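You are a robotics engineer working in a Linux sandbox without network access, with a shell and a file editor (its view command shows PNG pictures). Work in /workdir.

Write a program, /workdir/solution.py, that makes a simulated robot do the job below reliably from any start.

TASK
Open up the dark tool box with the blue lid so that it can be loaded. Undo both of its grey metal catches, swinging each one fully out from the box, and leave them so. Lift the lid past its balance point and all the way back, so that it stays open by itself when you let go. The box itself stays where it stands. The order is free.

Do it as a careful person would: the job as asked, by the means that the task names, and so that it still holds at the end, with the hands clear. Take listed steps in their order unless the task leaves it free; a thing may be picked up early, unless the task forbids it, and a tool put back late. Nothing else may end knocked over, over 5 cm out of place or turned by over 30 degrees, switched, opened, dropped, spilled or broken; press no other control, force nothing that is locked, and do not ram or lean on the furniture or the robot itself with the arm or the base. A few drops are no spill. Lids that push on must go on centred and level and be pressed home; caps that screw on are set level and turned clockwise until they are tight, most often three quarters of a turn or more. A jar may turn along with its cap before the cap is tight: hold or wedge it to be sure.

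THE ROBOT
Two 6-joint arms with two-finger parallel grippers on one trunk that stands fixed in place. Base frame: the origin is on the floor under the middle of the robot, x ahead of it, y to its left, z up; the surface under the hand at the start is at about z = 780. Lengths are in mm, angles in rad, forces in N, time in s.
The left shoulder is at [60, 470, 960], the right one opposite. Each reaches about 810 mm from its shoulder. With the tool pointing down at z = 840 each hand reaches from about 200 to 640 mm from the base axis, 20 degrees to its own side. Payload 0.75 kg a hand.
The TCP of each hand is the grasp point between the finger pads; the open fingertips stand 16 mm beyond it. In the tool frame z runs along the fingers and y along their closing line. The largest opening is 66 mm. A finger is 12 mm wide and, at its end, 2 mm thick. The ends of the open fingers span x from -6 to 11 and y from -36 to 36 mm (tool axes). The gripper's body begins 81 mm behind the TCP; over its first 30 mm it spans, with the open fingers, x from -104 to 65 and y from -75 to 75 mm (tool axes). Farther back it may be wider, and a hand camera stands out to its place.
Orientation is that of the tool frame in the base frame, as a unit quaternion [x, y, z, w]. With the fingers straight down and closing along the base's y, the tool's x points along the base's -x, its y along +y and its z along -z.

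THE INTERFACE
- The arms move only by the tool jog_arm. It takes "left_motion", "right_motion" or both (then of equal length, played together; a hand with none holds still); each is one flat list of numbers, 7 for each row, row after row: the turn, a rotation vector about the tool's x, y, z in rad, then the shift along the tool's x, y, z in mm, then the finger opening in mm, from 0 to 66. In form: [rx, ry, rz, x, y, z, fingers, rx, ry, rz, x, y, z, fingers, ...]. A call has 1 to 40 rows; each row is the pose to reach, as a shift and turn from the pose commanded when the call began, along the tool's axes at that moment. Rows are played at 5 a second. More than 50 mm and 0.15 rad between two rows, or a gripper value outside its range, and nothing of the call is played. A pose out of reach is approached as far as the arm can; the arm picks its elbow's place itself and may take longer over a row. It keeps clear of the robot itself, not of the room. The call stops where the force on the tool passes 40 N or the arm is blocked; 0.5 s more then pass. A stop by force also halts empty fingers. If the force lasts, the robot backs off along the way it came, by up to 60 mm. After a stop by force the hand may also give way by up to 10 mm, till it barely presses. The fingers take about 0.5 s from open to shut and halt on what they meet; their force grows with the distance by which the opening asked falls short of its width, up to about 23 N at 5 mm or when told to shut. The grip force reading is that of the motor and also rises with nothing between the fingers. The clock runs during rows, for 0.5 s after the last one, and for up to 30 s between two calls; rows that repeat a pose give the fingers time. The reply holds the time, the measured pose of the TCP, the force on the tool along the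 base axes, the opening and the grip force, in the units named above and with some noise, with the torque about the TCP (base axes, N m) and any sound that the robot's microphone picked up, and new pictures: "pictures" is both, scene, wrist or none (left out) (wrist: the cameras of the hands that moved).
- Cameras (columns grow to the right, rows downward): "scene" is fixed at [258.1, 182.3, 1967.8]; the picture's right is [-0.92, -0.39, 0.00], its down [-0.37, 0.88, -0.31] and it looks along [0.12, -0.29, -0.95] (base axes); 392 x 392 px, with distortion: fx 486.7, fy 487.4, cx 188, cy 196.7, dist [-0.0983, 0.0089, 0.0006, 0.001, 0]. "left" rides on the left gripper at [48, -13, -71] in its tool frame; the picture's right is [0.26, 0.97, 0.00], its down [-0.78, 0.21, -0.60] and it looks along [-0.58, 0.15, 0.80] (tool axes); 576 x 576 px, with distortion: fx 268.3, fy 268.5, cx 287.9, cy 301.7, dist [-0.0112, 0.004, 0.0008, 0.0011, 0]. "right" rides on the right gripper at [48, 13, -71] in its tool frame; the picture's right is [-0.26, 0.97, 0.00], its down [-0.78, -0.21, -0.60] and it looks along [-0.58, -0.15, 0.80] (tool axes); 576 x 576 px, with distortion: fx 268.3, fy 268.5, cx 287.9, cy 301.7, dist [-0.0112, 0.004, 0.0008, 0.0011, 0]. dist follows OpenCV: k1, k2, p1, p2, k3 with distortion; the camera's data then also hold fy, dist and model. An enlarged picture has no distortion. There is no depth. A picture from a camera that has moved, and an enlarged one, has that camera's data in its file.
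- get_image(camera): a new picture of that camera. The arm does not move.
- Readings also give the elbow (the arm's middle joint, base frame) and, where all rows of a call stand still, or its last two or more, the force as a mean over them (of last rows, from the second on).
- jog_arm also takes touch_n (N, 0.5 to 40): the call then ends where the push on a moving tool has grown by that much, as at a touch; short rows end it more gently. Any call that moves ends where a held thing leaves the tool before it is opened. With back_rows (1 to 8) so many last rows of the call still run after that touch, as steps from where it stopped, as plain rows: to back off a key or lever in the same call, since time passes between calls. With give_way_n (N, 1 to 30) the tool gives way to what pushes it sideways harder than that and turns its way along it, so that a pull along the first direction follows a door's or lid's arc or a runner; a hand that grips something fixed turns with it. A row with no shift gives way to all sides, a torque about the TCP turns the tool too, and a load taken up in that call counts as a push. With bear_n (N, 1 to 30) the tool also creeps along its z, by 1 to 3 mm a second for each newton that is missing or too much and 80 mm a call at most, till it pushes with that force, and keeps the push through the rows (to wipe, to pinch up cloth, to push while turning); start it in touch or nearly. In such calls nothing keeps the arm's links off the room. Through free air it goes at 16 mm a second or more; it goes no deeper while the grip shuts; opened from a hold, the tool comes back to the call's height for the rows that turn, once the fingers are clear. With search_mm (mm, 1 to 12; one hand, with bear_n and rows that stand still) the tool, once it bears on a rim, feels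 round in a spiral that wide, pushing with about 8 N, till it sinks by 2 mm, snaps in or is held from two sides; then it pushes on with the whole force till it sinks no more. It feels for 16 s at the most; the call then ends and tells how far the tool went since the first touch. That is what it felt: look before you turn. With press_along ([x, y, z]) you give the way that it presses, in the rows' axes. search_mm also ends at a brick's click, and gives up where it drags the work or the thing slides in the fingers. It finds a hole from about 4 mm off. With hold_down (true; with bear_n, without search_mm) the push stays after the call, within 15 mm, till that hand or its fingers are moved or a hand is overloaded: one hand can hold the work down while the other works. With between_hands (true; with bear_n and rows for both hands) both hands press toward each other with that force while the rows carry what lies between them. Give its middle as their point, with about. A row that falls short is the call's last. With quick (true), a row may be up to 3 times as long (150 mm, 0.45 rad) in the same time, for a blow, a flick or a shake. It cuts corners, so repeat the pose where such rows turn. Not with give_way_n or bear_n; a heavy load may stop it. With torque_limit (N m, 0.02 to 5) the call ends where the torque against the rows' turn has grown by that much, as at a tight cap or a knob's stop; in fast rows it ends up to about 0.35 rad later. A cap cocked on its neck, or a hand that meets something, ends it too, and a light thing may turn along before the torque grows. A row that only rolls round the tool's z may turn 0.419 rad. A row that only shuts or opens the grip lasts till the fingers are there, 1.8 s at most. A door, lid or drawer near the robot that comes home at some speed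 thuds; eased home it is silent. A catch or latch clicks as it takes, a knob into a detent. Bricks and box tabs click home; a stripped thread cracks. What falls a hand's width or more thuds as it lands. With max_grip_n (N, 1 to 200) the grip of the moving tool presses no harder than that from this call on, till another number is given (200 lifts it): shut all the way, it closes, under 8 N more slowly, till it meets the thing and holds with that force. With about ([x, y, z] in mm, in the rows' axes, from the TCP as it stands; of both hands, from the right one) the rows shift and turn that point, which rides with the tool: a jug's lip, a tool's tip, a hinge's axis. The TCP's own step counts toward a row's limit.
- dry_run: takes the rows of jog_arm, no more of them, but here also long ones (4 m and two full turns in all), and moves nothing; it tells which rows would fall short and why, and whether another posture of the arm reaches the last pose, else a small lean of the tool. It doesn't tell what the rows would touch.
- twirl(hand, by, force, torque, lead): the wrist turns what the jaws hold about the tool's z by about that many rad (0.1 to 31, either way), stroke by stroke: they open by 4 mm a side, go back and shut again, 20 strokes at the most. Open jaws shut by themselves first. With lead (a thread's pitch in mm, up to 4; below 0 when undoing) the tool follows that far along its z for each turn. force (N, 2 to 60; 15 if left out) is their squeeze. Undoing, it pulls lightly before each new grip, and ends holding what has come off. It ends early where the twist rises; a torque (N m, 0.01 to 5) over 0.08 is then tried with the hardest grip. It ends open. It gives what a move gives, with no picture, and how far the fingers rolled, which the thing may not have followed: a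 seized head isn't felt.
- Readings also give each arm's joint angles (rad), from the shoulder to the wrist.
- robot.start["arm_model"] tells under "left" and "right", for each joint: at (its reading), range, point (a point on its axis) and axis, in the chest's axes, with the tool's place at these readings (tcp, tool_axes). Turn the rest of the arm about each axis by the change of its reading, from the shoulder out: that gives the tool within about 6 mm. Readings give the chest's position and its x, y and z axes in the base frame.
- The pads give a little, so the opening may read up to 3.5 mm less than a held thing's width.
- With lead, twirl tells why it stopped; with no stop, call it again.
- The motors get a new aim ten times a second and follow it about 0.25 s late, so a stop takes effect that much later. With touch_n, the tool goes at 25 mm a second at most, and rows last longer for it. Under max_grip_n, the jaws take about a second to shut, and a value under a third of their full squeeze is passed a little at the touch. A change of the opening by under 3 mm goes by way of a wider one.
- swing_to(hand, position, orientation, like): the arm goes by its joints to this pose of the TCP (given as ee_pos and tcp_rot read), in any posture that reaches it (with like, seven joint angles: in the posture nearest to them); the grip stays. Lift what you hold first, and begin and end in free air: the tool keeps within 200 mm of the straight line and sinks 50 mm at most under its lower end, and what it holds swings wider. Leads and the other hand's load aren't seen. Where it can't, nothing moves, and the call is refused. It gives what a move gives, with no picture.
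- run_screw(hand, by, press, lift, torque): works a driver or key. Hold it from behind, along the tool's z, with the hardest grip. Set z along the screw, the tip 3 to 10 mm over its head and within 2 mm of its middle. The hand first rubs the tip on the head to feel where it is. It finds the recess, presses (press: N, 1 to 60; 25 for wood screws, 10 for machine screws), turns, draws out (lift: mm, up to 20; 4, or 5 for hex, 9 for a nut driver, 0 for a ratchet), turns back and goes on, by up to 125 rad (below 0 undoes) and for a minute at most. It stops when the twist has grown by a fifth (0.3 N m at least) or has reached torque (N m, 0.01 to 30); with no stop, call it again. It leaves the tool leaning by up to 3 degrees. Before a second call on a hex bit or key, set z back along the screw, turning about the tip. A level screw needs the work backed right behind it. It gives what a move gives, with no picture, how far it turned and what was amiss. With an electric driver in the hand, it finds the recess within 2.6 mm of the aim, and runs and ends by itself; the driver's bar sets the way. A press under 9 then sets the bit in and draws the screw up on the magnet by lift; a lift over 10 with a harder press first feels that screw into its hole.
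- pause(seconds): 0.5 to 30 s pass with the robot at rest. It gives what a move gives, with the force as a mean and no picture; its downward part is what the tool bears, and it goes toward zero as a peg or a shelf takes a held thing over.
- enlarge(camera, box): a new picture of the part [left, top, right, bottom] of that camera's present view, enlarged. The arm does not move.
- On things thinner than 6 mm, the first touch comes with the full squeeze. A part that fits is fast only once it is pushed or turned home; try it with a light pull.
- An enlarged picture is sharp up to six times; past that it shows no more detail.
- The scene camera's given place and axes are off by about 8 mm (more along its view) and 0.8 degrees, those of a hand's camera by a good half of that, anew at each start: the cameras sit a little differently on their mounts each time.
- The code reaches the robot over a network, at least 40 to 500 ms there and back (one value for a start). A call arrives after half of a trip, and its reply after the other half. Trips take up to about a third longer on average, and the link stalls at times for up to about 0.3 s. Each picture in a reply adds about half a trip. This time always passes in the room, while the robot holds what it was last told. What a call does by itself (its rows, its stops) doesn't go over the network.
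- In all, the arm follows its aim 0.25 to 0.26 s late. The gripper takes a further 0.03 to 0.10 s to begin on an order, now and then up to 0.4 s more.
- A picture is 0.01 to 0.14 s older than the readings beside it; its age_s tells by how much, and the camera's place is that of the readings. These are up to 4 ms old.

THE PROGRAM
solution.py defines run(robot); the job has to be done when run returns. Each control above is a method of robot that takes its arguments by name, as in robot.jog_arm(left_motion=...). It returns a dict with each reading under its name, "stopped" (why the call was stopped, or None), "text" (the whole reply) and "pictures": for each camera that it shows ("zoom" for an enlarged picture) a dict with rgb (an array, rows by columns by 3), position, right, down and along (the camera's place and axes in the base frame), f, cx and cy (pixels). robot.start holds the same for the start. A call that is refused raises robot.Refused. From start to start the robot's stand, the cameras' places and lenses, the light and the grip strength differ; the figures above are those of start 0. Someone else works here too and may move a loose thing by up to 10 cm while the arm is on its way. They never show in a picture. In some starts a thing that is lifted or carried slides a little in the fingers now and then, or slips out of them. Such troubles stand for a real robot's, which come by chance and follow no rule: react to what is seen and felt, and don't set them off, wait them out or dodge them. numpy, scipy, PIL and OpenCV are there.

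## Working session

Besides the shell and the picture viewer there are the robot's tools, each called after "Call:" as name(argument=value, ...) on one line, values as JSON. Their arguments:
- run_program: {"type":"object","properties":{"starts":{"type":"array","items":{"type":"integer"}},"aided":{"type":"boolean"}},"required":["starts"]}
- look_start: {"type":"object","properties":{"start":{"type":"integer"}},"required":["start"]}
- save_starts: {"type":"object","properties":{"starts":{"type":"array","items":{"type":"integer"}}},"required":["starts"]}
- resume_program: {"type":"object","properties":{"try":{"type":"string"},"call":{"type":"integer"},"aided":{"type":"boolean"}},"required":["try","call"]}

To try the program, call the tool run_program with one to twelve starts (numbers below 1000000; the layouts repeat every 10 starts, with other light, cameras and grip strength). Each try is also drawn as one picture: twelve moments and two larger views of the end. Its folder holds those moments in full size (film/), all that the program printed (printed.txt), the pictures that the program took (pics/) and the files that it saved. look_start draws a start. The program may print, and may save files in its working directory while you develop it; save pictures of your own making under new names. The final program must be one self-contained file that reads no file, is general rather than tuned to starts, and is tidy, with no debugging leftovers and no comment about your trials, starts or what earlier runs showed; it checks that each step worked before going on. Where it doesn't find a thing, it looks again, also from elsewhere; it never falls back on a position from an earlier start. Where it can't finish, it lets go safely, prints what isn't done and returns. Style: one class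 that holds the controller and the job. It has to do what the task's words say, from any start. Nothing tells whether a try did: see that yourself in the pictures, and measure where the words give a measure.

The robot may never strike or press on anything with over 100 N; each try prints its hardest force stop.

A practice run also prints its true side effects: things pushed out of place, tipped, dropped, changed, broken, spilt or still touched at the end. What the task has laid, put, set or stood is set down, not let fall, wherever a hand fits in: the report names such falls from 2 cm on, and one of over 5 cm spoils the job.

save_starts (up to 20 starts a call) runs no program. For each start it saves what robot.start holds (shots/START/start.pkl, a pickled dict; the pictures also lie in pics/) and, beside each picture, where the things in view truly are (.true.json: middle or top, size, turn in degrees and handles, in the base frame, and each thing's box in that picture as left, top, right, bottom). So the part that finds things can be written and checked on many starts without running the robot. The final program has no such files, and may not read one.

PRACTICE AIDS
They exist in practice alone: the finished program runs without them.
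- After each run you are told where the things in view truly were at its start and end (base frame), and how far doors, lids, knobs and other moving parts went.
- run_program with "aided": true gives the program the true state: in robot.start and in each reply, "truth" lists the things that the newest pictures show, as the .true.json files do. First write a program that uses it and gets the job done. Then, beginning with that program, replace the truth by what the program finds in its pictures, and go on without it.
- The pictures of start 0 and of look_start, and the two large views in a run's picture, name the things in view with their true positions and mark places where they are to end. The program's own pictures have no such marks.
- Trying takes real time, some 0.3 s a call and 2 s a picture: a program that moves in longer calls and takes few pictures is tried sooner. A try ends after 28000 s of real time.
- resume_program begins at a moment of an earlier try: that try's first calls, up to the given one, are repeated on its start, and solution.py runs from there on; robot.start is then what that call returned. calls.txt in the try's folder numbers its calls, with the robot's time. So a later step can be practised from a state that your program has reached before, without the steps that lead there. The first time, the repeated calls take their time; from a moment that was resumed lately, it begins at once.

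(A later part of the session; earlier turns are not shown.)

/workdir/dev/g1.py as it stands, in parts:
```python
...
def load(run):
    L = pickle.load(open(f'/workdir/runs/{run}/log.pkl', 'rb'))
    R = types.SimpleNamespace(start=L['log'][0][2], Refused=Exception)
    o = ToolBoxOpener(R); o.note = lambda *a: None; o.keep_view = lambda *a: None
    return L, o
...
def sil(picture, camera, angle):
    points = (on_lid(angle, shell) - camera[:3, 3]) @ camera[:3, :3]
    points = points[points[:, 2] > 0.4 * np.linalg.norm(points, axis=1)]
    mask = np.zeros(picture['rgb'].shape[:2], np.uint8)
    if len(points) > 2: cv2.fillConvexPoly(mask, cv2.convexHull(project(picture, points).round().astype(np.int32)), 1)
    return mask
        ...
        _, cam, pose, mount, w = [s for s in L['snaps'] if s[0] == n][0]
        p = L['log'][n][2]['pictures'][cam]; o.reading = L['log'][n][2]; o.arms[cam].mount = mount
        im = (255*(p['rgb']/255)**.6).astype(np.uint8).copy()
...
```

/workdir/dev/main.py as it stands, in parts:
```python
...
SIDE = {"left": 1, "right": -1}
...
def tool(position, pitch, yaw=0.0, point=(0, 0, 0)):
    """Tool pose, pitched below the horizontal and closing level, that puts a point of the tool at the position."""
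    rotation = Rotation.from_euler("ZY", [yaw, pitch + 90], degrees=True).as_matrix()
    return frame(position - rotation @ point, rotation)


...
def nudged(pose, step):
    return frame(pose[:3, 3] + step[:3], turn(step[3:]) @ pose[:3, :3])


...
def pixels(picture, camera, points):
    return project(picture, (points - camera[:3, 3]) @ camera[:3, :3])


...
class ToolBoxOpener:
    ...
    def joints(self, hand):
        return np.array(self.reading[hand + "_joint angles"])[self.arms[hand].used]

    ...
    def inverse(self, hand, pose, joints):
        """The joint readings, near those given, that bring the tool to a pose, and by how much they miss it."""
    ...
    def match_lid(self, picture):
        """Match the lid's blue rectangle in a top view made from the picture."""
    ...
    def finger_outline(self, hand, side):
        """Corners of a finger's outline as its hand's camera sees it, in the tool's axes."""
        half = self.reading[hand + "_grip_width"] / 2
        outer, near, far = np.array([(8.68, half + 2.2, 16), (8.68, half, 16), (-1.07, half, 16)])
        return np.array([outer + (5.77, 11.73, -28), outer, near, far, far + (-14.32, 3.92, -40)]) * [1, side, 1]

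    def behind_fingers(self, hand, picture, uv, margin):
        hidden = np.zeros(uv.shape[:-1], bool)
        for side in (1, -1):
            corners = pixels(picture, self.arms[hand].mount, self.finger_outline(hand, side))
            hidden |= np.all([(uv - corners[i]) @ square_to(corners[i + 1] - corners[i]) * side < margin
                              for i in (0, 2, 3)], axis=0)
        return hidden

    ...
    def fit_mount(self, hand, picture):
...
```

View /workdir/m.png

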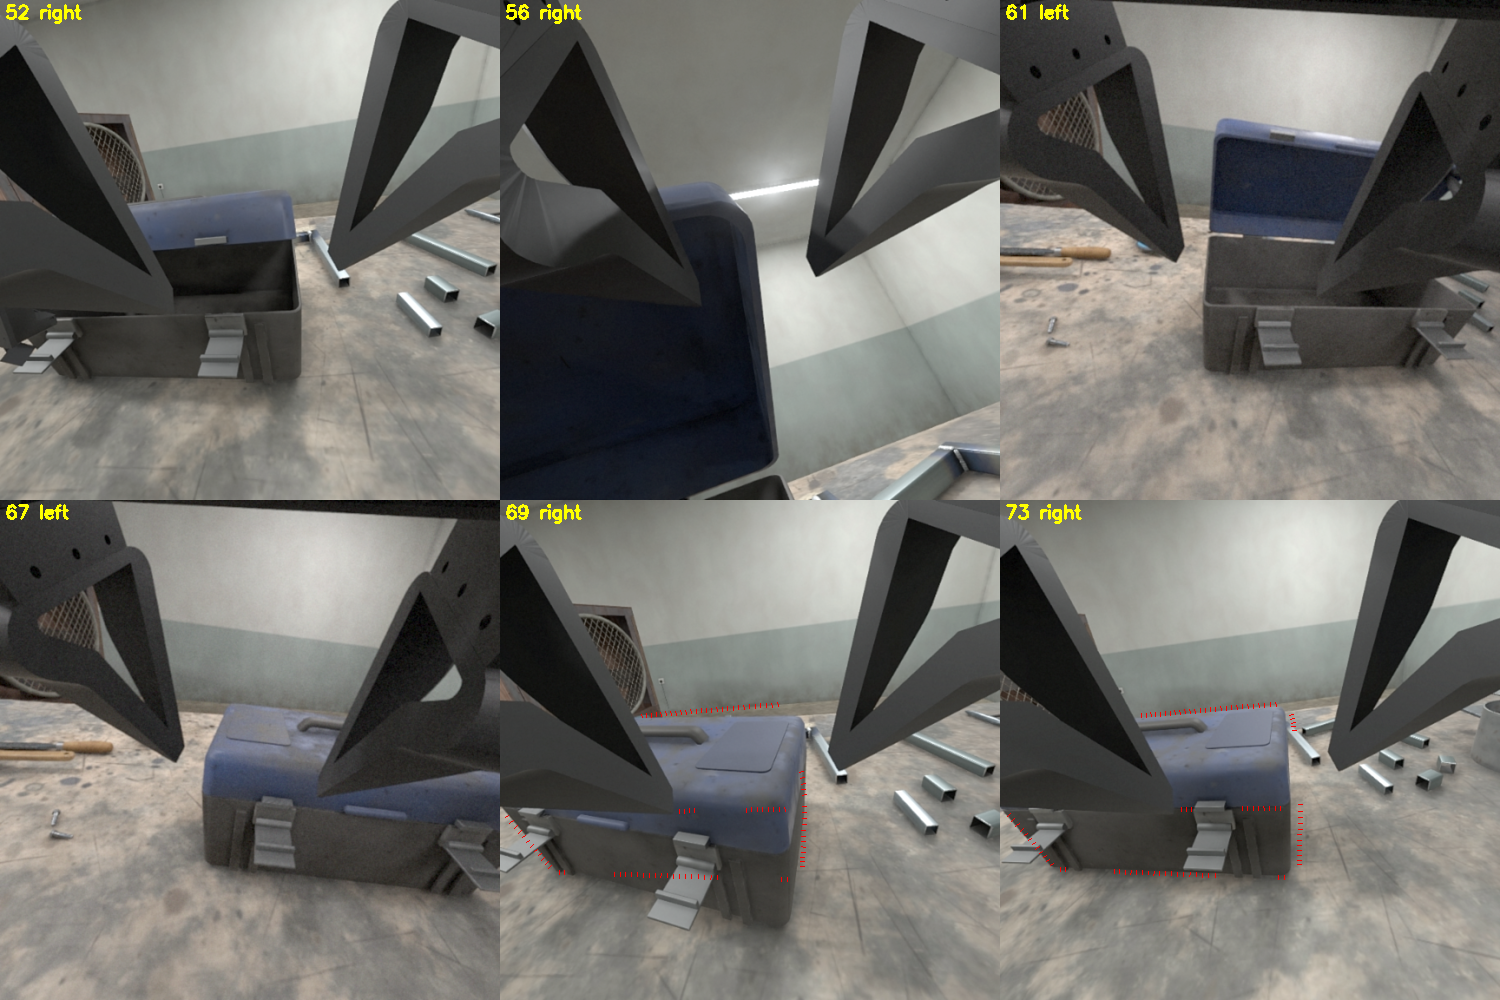

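```bash
cd /workdir/dev && sed -i "s/o.reading = L\['log'\]\[n\]\[2\];/o.reading = {cam+'_grip_width': w};/" g1.py && python3 g1.py
```

```text
(no output)
```

View /workdir/m.png

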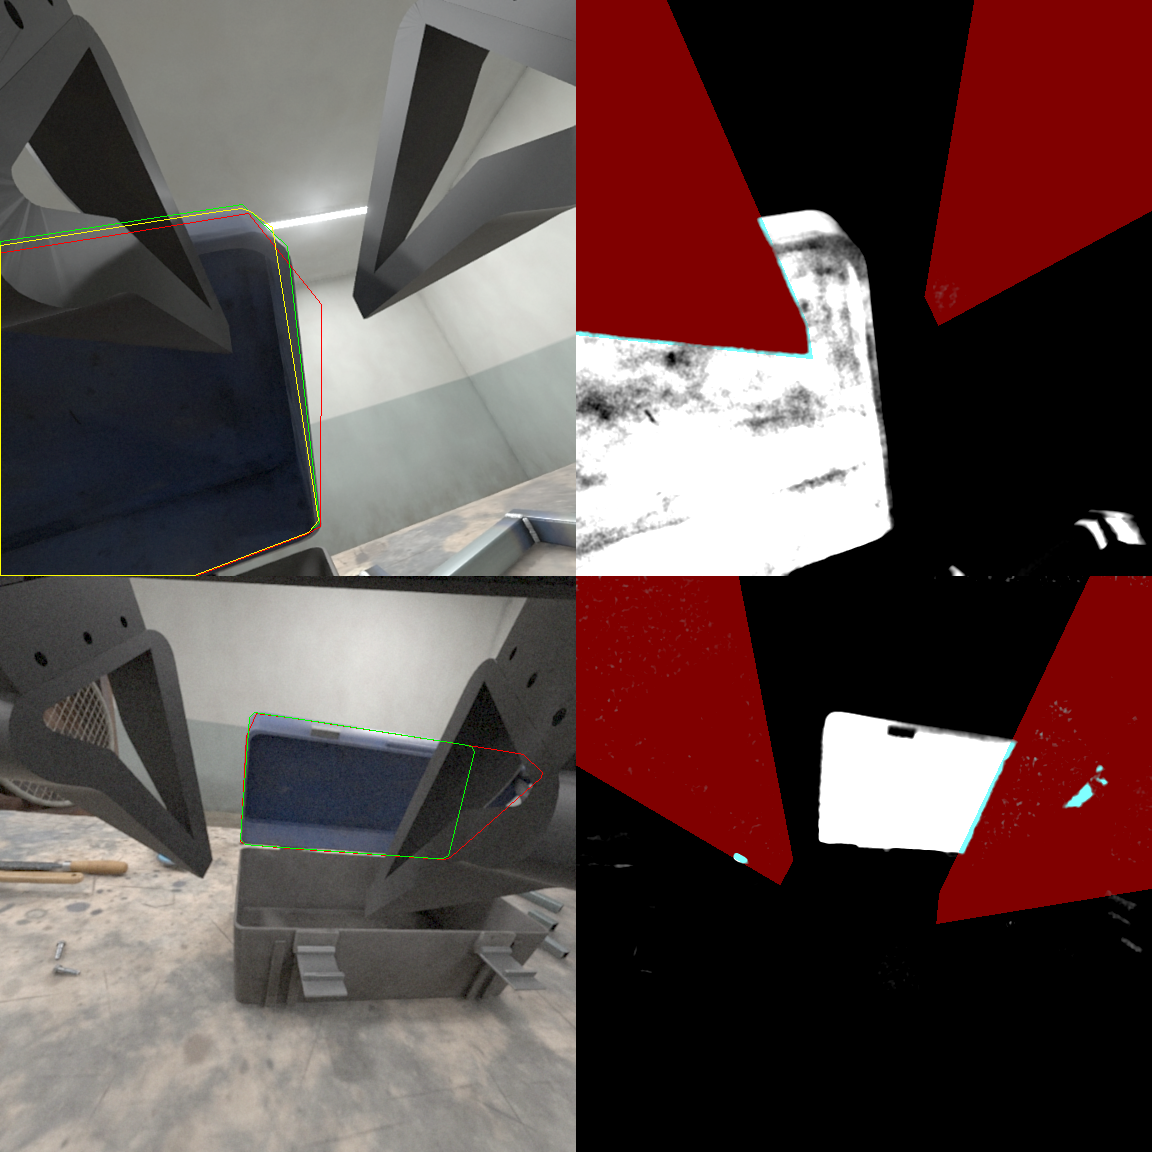

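```bash
cd /workdir/dev && cat > g2.py <<'EOF'
from g1 import *
np.set_printoptions(precision=2, suppress=True, linewidth=200)
L, o = load('011_start0')
p = L['log'][61][2]['pictures']['left']; o.reading = dict(L['log'][0][2])
grid = np.dstack(np.meshgrid(np.arange(576), np.arange(576)))
angles = np.arange(0, 111, 2)
def margins(hand, pose):
    vis = ~o.behind_fingers(hand, p, grid, 4); cam = pose @ o.arms[hand].mount
    M = np.array([(sil(p, cam, a) > 0)[vis] for a in angles])
    out = []
    for a in (0, 22, 58, 80, 104):
        m = M[a // 2]; d = (M ^ m).sum(1) / max(m.sum(), 1)
        out.append(d[np.abs(angles - a) >= 8].min())
    o.state[:4] = 580, -100, 780, 0
    q, miss = o.inverse(hand, pose, o.joints(hand))
    o.state[:4] = 530, -50, 780, 0
    q2, miss2 = o.inverse(hand, pose, o.joints(hand))
    return np.array(out), int(M[-3].sum()), cam[:3, 3].round(), q, round(miss, 1), round(miss2, 1)
for hand, s in SIDE.items():
  print(hand)
  for pos, pitch, yaw in (((-235, 180, 260), 60, 20), ((-190, 240, 200), 55, 45), ((-190, 300, 260), 50, 45), ((-150, 330, 280), 45, 50), ((-150, 330, 280), 55, 50), ((-120, 350, 260), 50, 55), ((-120, 350, 260), 50, 45), ((-60, 380, 260), 50, 65), ((-60, 380, 260), 50, 50)):
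    print(pos, pitch, yaw, *margins(hand, tool((pos[0], s*pos[1], pos[2]), pitch, -s*yaw)))
EOF
python3 g2.py
```

```text
left
(-235, 180, 260) 60 20 [0.29 0.52 0.01 0.   0.02] 23901 [-312.  194.  298.] [ 1.08  0.16  1.53 -0.39  1.08  0.85] 0.0 0.0
(-190, 240, 200) 55 45 [0.32 0.34 0.05 0.06 0.11] 25526 [-256.  288.  231.] [ 0.79  0.05  1.91  0.    0.57 -0.  ] 0.0 0.0
(-190, 300, 260) 50 45 [0.27 0.48 0.07 0.06 0.09] 19368 [-257.  349.  284.] [ 0.64 -0.17  1.99  0.15  0.64 -0.23] 0.0 0.0
(-150, 330, 280) 45 50 [0.29 0.59 0.1  0.06 0.1 ] 18521 [-214.  386.  296.] [ 0.44 -0.14  1.93  0.49  0.68 -0.71] 0.0 0.0
(-150, 330, 280) 55 50 [0.24 0.37 0.11 0.08 0.09] 19386 [-211.  383.  311.] [ 0.47 -0.08  1.78  0.29  0.89 -0.52] 0.0 0.0
(-120, 350, 260) 50 55 [0.29 0.42 0.11 0.09 0.12] 18709 [-178.  410.  284.] [ 0.34 -0.02  1.82  0.54  0.82 -0.89] 0.0 0.0
(-120, 350, 260) 50 45 [0.36 0.54 0.11 0.06 0.08] 18310 [-187.  399.  284.] [ 0.4  -0.05  1.86  0.38  0.71 -0.6 ] 0.0 0.0
(-60, 380, 260) 50 65 [0.25 0.26 0.17 0.13 0.14] 17464 [-106.  449.  284.] [ 0.18  0.2   1.54  0.65  1.06 -1.18] 0.0 0.0
(-60, 380, 260) 50 50 [0.3  0.44 0.17 0.1  0.1 ] 17128 [-123.  435.  284.] [ 0.24  0.12  1.65  0.53  0.86 -0.88] 0.0 0.0
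right
(-235, 180, 260) 60 20 [0.29 0.52 0.01 0.01 0.02] 23960 [-312. -194.  298.] [ 0.68 -0.36  2.09 -0.21  0.92  0.42] 0.0 0.0
(-190, 240, 200) 55 45 [0.32 0.35 0.05 0.06 0.11] 25478 [-256. -288.  231.] [ 0.19 -0.26  2.25  0.52  0.7  -0.92] 0.0 0.0
(-190, 300, 260) 50 45 [0.27 0.48 0.07 0.06 0.09] 19376 [-257. -349.  284.] [-0.09 -0.37  2.17  0.65  0.96 -1.15] 0.0 0.0
(-150, 330, 280) 45 50 [0.29 0.6  0.1  0.06 0.1 ] 18538 [-214. -386.  296.] [-0.24 -0.21  2.    0.79  1.1  -1.4 ] 0.0 0.0
(-150, 330, 280) 55 50 [0.24 0.36 0.11 0.08 0.1 ] 19393 [-211. -383.  311.] [-0.16 -0.19  1.9   0.57  1.15 -1.2 ] 0.0 0.0
(-120, 350, 260) 50 55 [0.29 0.42 0.11 0.09 0.11] 18701 [-178. -410.  284.] [-0.26 -0.05  1.85  0.71  1.16 -1.45] 0.0 0.0
(-120, 350, 260) 50 45 [0.36 0.55 0.11 0.06 0.09] 18410 [-187. -399.  284.] [-0.23 -0.11  1.92  0.69  1.03 -1.29] 0.0 0.0
(-60, 380, 260) 50 65 [0.25 0.27 0.17 0.13 0.14] 17476 [-106. -449.  284.] [-0.3   0.24  1.48  0.71  1.37 -1.57] 0.0 0.0
(-60, 380, 260) 50 50 [0.29 0.44 0.16 0.1  0.11] 17236 [-123. -435.  284.] [-0.28  0.13  1.63  0.7   1.16 -1.37] 0.0 0.0
```

```bash
cd /workdir/dev && cat > g3.py <<'EOF'
from g1 import *
np.set_printoptions(precision=1, suppress=True, linewidth=200)
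for run in ('011_start0', '011_start2'):
    L, o = load(run)
    print(run)
    for n, cam, pose, mount, w in L['snaps'][:9]:
        if cam == 'scene': continue
        L, o = load(run) if 0 else (L, ToolBoxOpener(o.robot)); o.note = lambda *a: print(n, pose[:3,3], *a)
        o.fit_mount(cam, L['log'][n][2]['pictures'][cam])
for s in range(20):
    st = pickle.load(open(f'/workdir/shots/{s}/start.pkl', 'rb'))
    o = ToolBoxOpener(types.SimpleNamespace(start=st)); out = []
    o.note = lambda *a: out.append(a)
    for h in SIDE: o.fit_mount(h, st['pictures'][h])
    o.match_lid(st['pictures']['scene'])
    print(s, [a[-1] for a in out[:2]], out[2][1:], [round(st[h + '_joint angles'][5], 2) for h in SIDE])
EOF
python3 g3.py
```

```text
011_start0
4 [ 330.3 -331.8 1159.7] mount right [-4.4  1.   2.9] [ 0.  -0.1  0.1] 1.0
8 [-234.8  180.4  257.1] mount left [ 6.8 -3.1 -8.3] [-0.4 -0.3 -0.1] 0.94
11 [-190.9  240.3  199.9] mount left [ 5.   1.3 -1.7] [-0.4 -0.3  1.3] 0.72
14 [-235.2 -179.4  260.3] mount right [-6.4 -4.  10.4] [-0.4 -0.2 -1.2] 0.69
16 [-191.4 -240.   199.7] mount right [-7.6 -0.9  8.6] [0.4 0.2 0.6] 0.74
19 [-220.3 -111.7  189.5] mount right [-6.4 -3.9 10.2] [-0.3 -0.1 -1.2] 0.72
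20 [-220.8 -111.   190.1] mount right [-6.5 -3.9 10.2] [-0.3 -0.  -1.2] 0.71
22 [-133.2 -110.8  159.5] mount right [-6.4 -4.  10.3] [-0.5 -0.2 -1.2] 0.64
011_start2
5 [-235.6  180.9  256.2] mount left [ 2.1  2.5 -3.4] [-0.   0.2  0.8] 0.88
8 [-190.2  241.6  197.4] mount left [ 2.2  2.3 -3.3] [-0.2  0.   0.8] 0.75
11 [-237.4 -180.6  256.4] mount right [-10.3  -9.6  18.1] [-0.4 -0.1 -1.1] 0.62
14 [-188.4 -240.9  198.4] mount right [-10.3  -9.6  17.9] [-0.3 -0.1 -1.1] 0.76
17 [-221.1 -110.3  190.9] mount right [-10.4  -9.5  17.9] [-0.3  0.  -1.1] 0.65
18 [-220.2 -111.8  190. ] mount right [-10.4  -9.5  18. ] [-0.3 -0.  -1.1] 0.65
20 [-135.3 -112.8  161.1] mount right [-10.9  -7.5  16.6] [0.1 0.1 0.2] 0.56
29 [-218.8 -114.2  190.7] mount right [-10.3  -9.6  17.7] [-0.4  0.  -1.1] 0.69
0 [np.float64(1.0), np.float64(0.76)] (0.83, np.float64(536.0), np.float64(-98.0), np.float64(-1.5)) [1.9, 2.14]
1 [np.float64(0.97), np.float64(0.76)] (0.83, np.float64(564.0), np.float64(-90.0), np.float64(-1.5)) [1.9, 2.17]
2 [np.float64(1.0), np.float64(1.0)] (0.87, np.float64(568.0), np.float64(-46.0), np.float64(-1.5)) [1.9, 1.9]
3 [np.float64(0.99), np.float64(0.99)] (0.83, np.float64(508.0), np.float64(-78.0), np.float64(1.5)) [1.9, 1.9]
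4 [np.float64(1.0), np.float64(0.76)] (0.8, np.float64(588.0), np.float64(-122.0), np.float64(1.5)) [1.9, 2.18]
5 [np.float64(0.97), np.float64(0.97)] (0.85, np.float64(580.0), np.float64(-46.0), np.float64(1.5)) [1.9, 1.9]
6 [np.float64(0.97), np.float64(0.99)] (0.8, np.float64(536.0), np.float64(-114.0), np.float64(-1.5)) [1.9, 2.19]
7 [np.float64(0.99), np.float64(0.9)] (0.85, np.float64(556.0), np.float64(-110.0), np.float64(1.5)) [1.9, 1.9]
8 [np.float64(1.0), np.float64(0.94)] (0.81, np.float64(560.0), np.float64(-14.0), np.float64(1.5)) [1.9, 1.9]
9 [np.float64(0.99), np.float64(1.0)] (0.85, np.float64(584.0), np.float64(-78.0), np.float64(0.0)) [1.9, 1.9]
10 [np.float64(1.0), np.float64(0.74)] (0.8, np.float64(504.0), np.float64(-74.0), np.float64(1.5)) [1.9, 2.15]
11 [np.float64(0.99), np.float64(0.72)] (0.83, np.float64(592.0), np.float64(-86.0), np.float64(1.5)) [1.9, 2.18]
12 [np.float64(1.0), np.float64(0.94)] (0.85, np.float64(560.0), np.float64(-42.0), np.float64(1.5)) [1.9, 1.9]
13 [np.float64(0.99), np.float64(0.88)] (0.81, np.float64(524.0), np.float64(-82.0), np.float64(-1.5)) [1.9, 2.16]
14 [np.float64(1.0), np.float64(0.96)] (0.83, np.float64(572.0), np.float64(-78.0), np.float64(1.5)) [1.9, 1.9]
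15 [np.float64(1.0), np.float64(1.0)] (0.85, np.float64(568.0), np.float64(-38.0), np.float64(1.5)) [1.9, 1.9]
16 [np.float64(1.0), np.float64(0.99)] (0.84, np.float64(500.0), np.float64(-102.0), np.float64(0.0)) [1.9, 2.19]
17 [np.float64(0.99), np.float64(0.83)] (0.87, np.float64(584.0), np.float64(-114.0), np.float64(0.0)) [1.9, 2.16]
18 [np.float64(1.0), np.float64(0.99)] (0.84, np.float64(560.0), np.float64(-42.0), np.float64(1.5)) [1.9, 1.9]
19 [np.float64(1.0), np.float64(0.99)] (0.85, np.float64(560.0), np.float64(-110.0), np.float64(0.0)) [1.9, 1.9]
```

```bash
cd /workdir/dev && cat > g4.py <<'EOF'
from g1 import *
ims = []
for run, ns in (('011_start0', (4, 14)), ('011_start2', (5, 11))):
    L, o = load(run)
    for n, cam, pose, mount, w in L['snaps']:
        if n not in ns: continue
        good = L['snaps'][-1 if L['snaps'][-1][1] == cam else [i for i, s in enumerate(L['snaps']) if s[1] == cam][-1]][3]
        o = ToolBoxOpener(o.robot); got = []; o.note = lambda *a: got.append(a)
        p = L['log'][n][2]['pictures'][cam]; m0 = o.arms[cam].mount
        o.fit_mount(cam, p); bad = nudged(m0, np.r_[got[0][2], np.radians(got[0][3])])
        k = 3
        im = cv2.resize((255*(p['rgb']/255)**.6).astype(np.uint8), None, fx=k, fy=k, interpolation=cv2.INTER_CUBIC)
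        for m, c in ((good, (0, 255, 0)), (bad, (255, 0, 0))):
            for side in (1, -1):
                C = o.finger_outline(cam, side)
                for i in range(4):
                    for uv in pixels(p, m, np.linspace(C[i], C[i+1], 12)): cv2.circle(im, tuple(((uv+.5)*k).astype(int)), 1, c, -1)
        ims.append(im[200*k:440*k, 20*k:556*k][::-1, ::-1])
cv2.imwrite('/workdir/m.png', np.vstack([ims[1], ims[2]])[..., ::-1])
EOF
python3 g4.py
```

```text
(no output)
```

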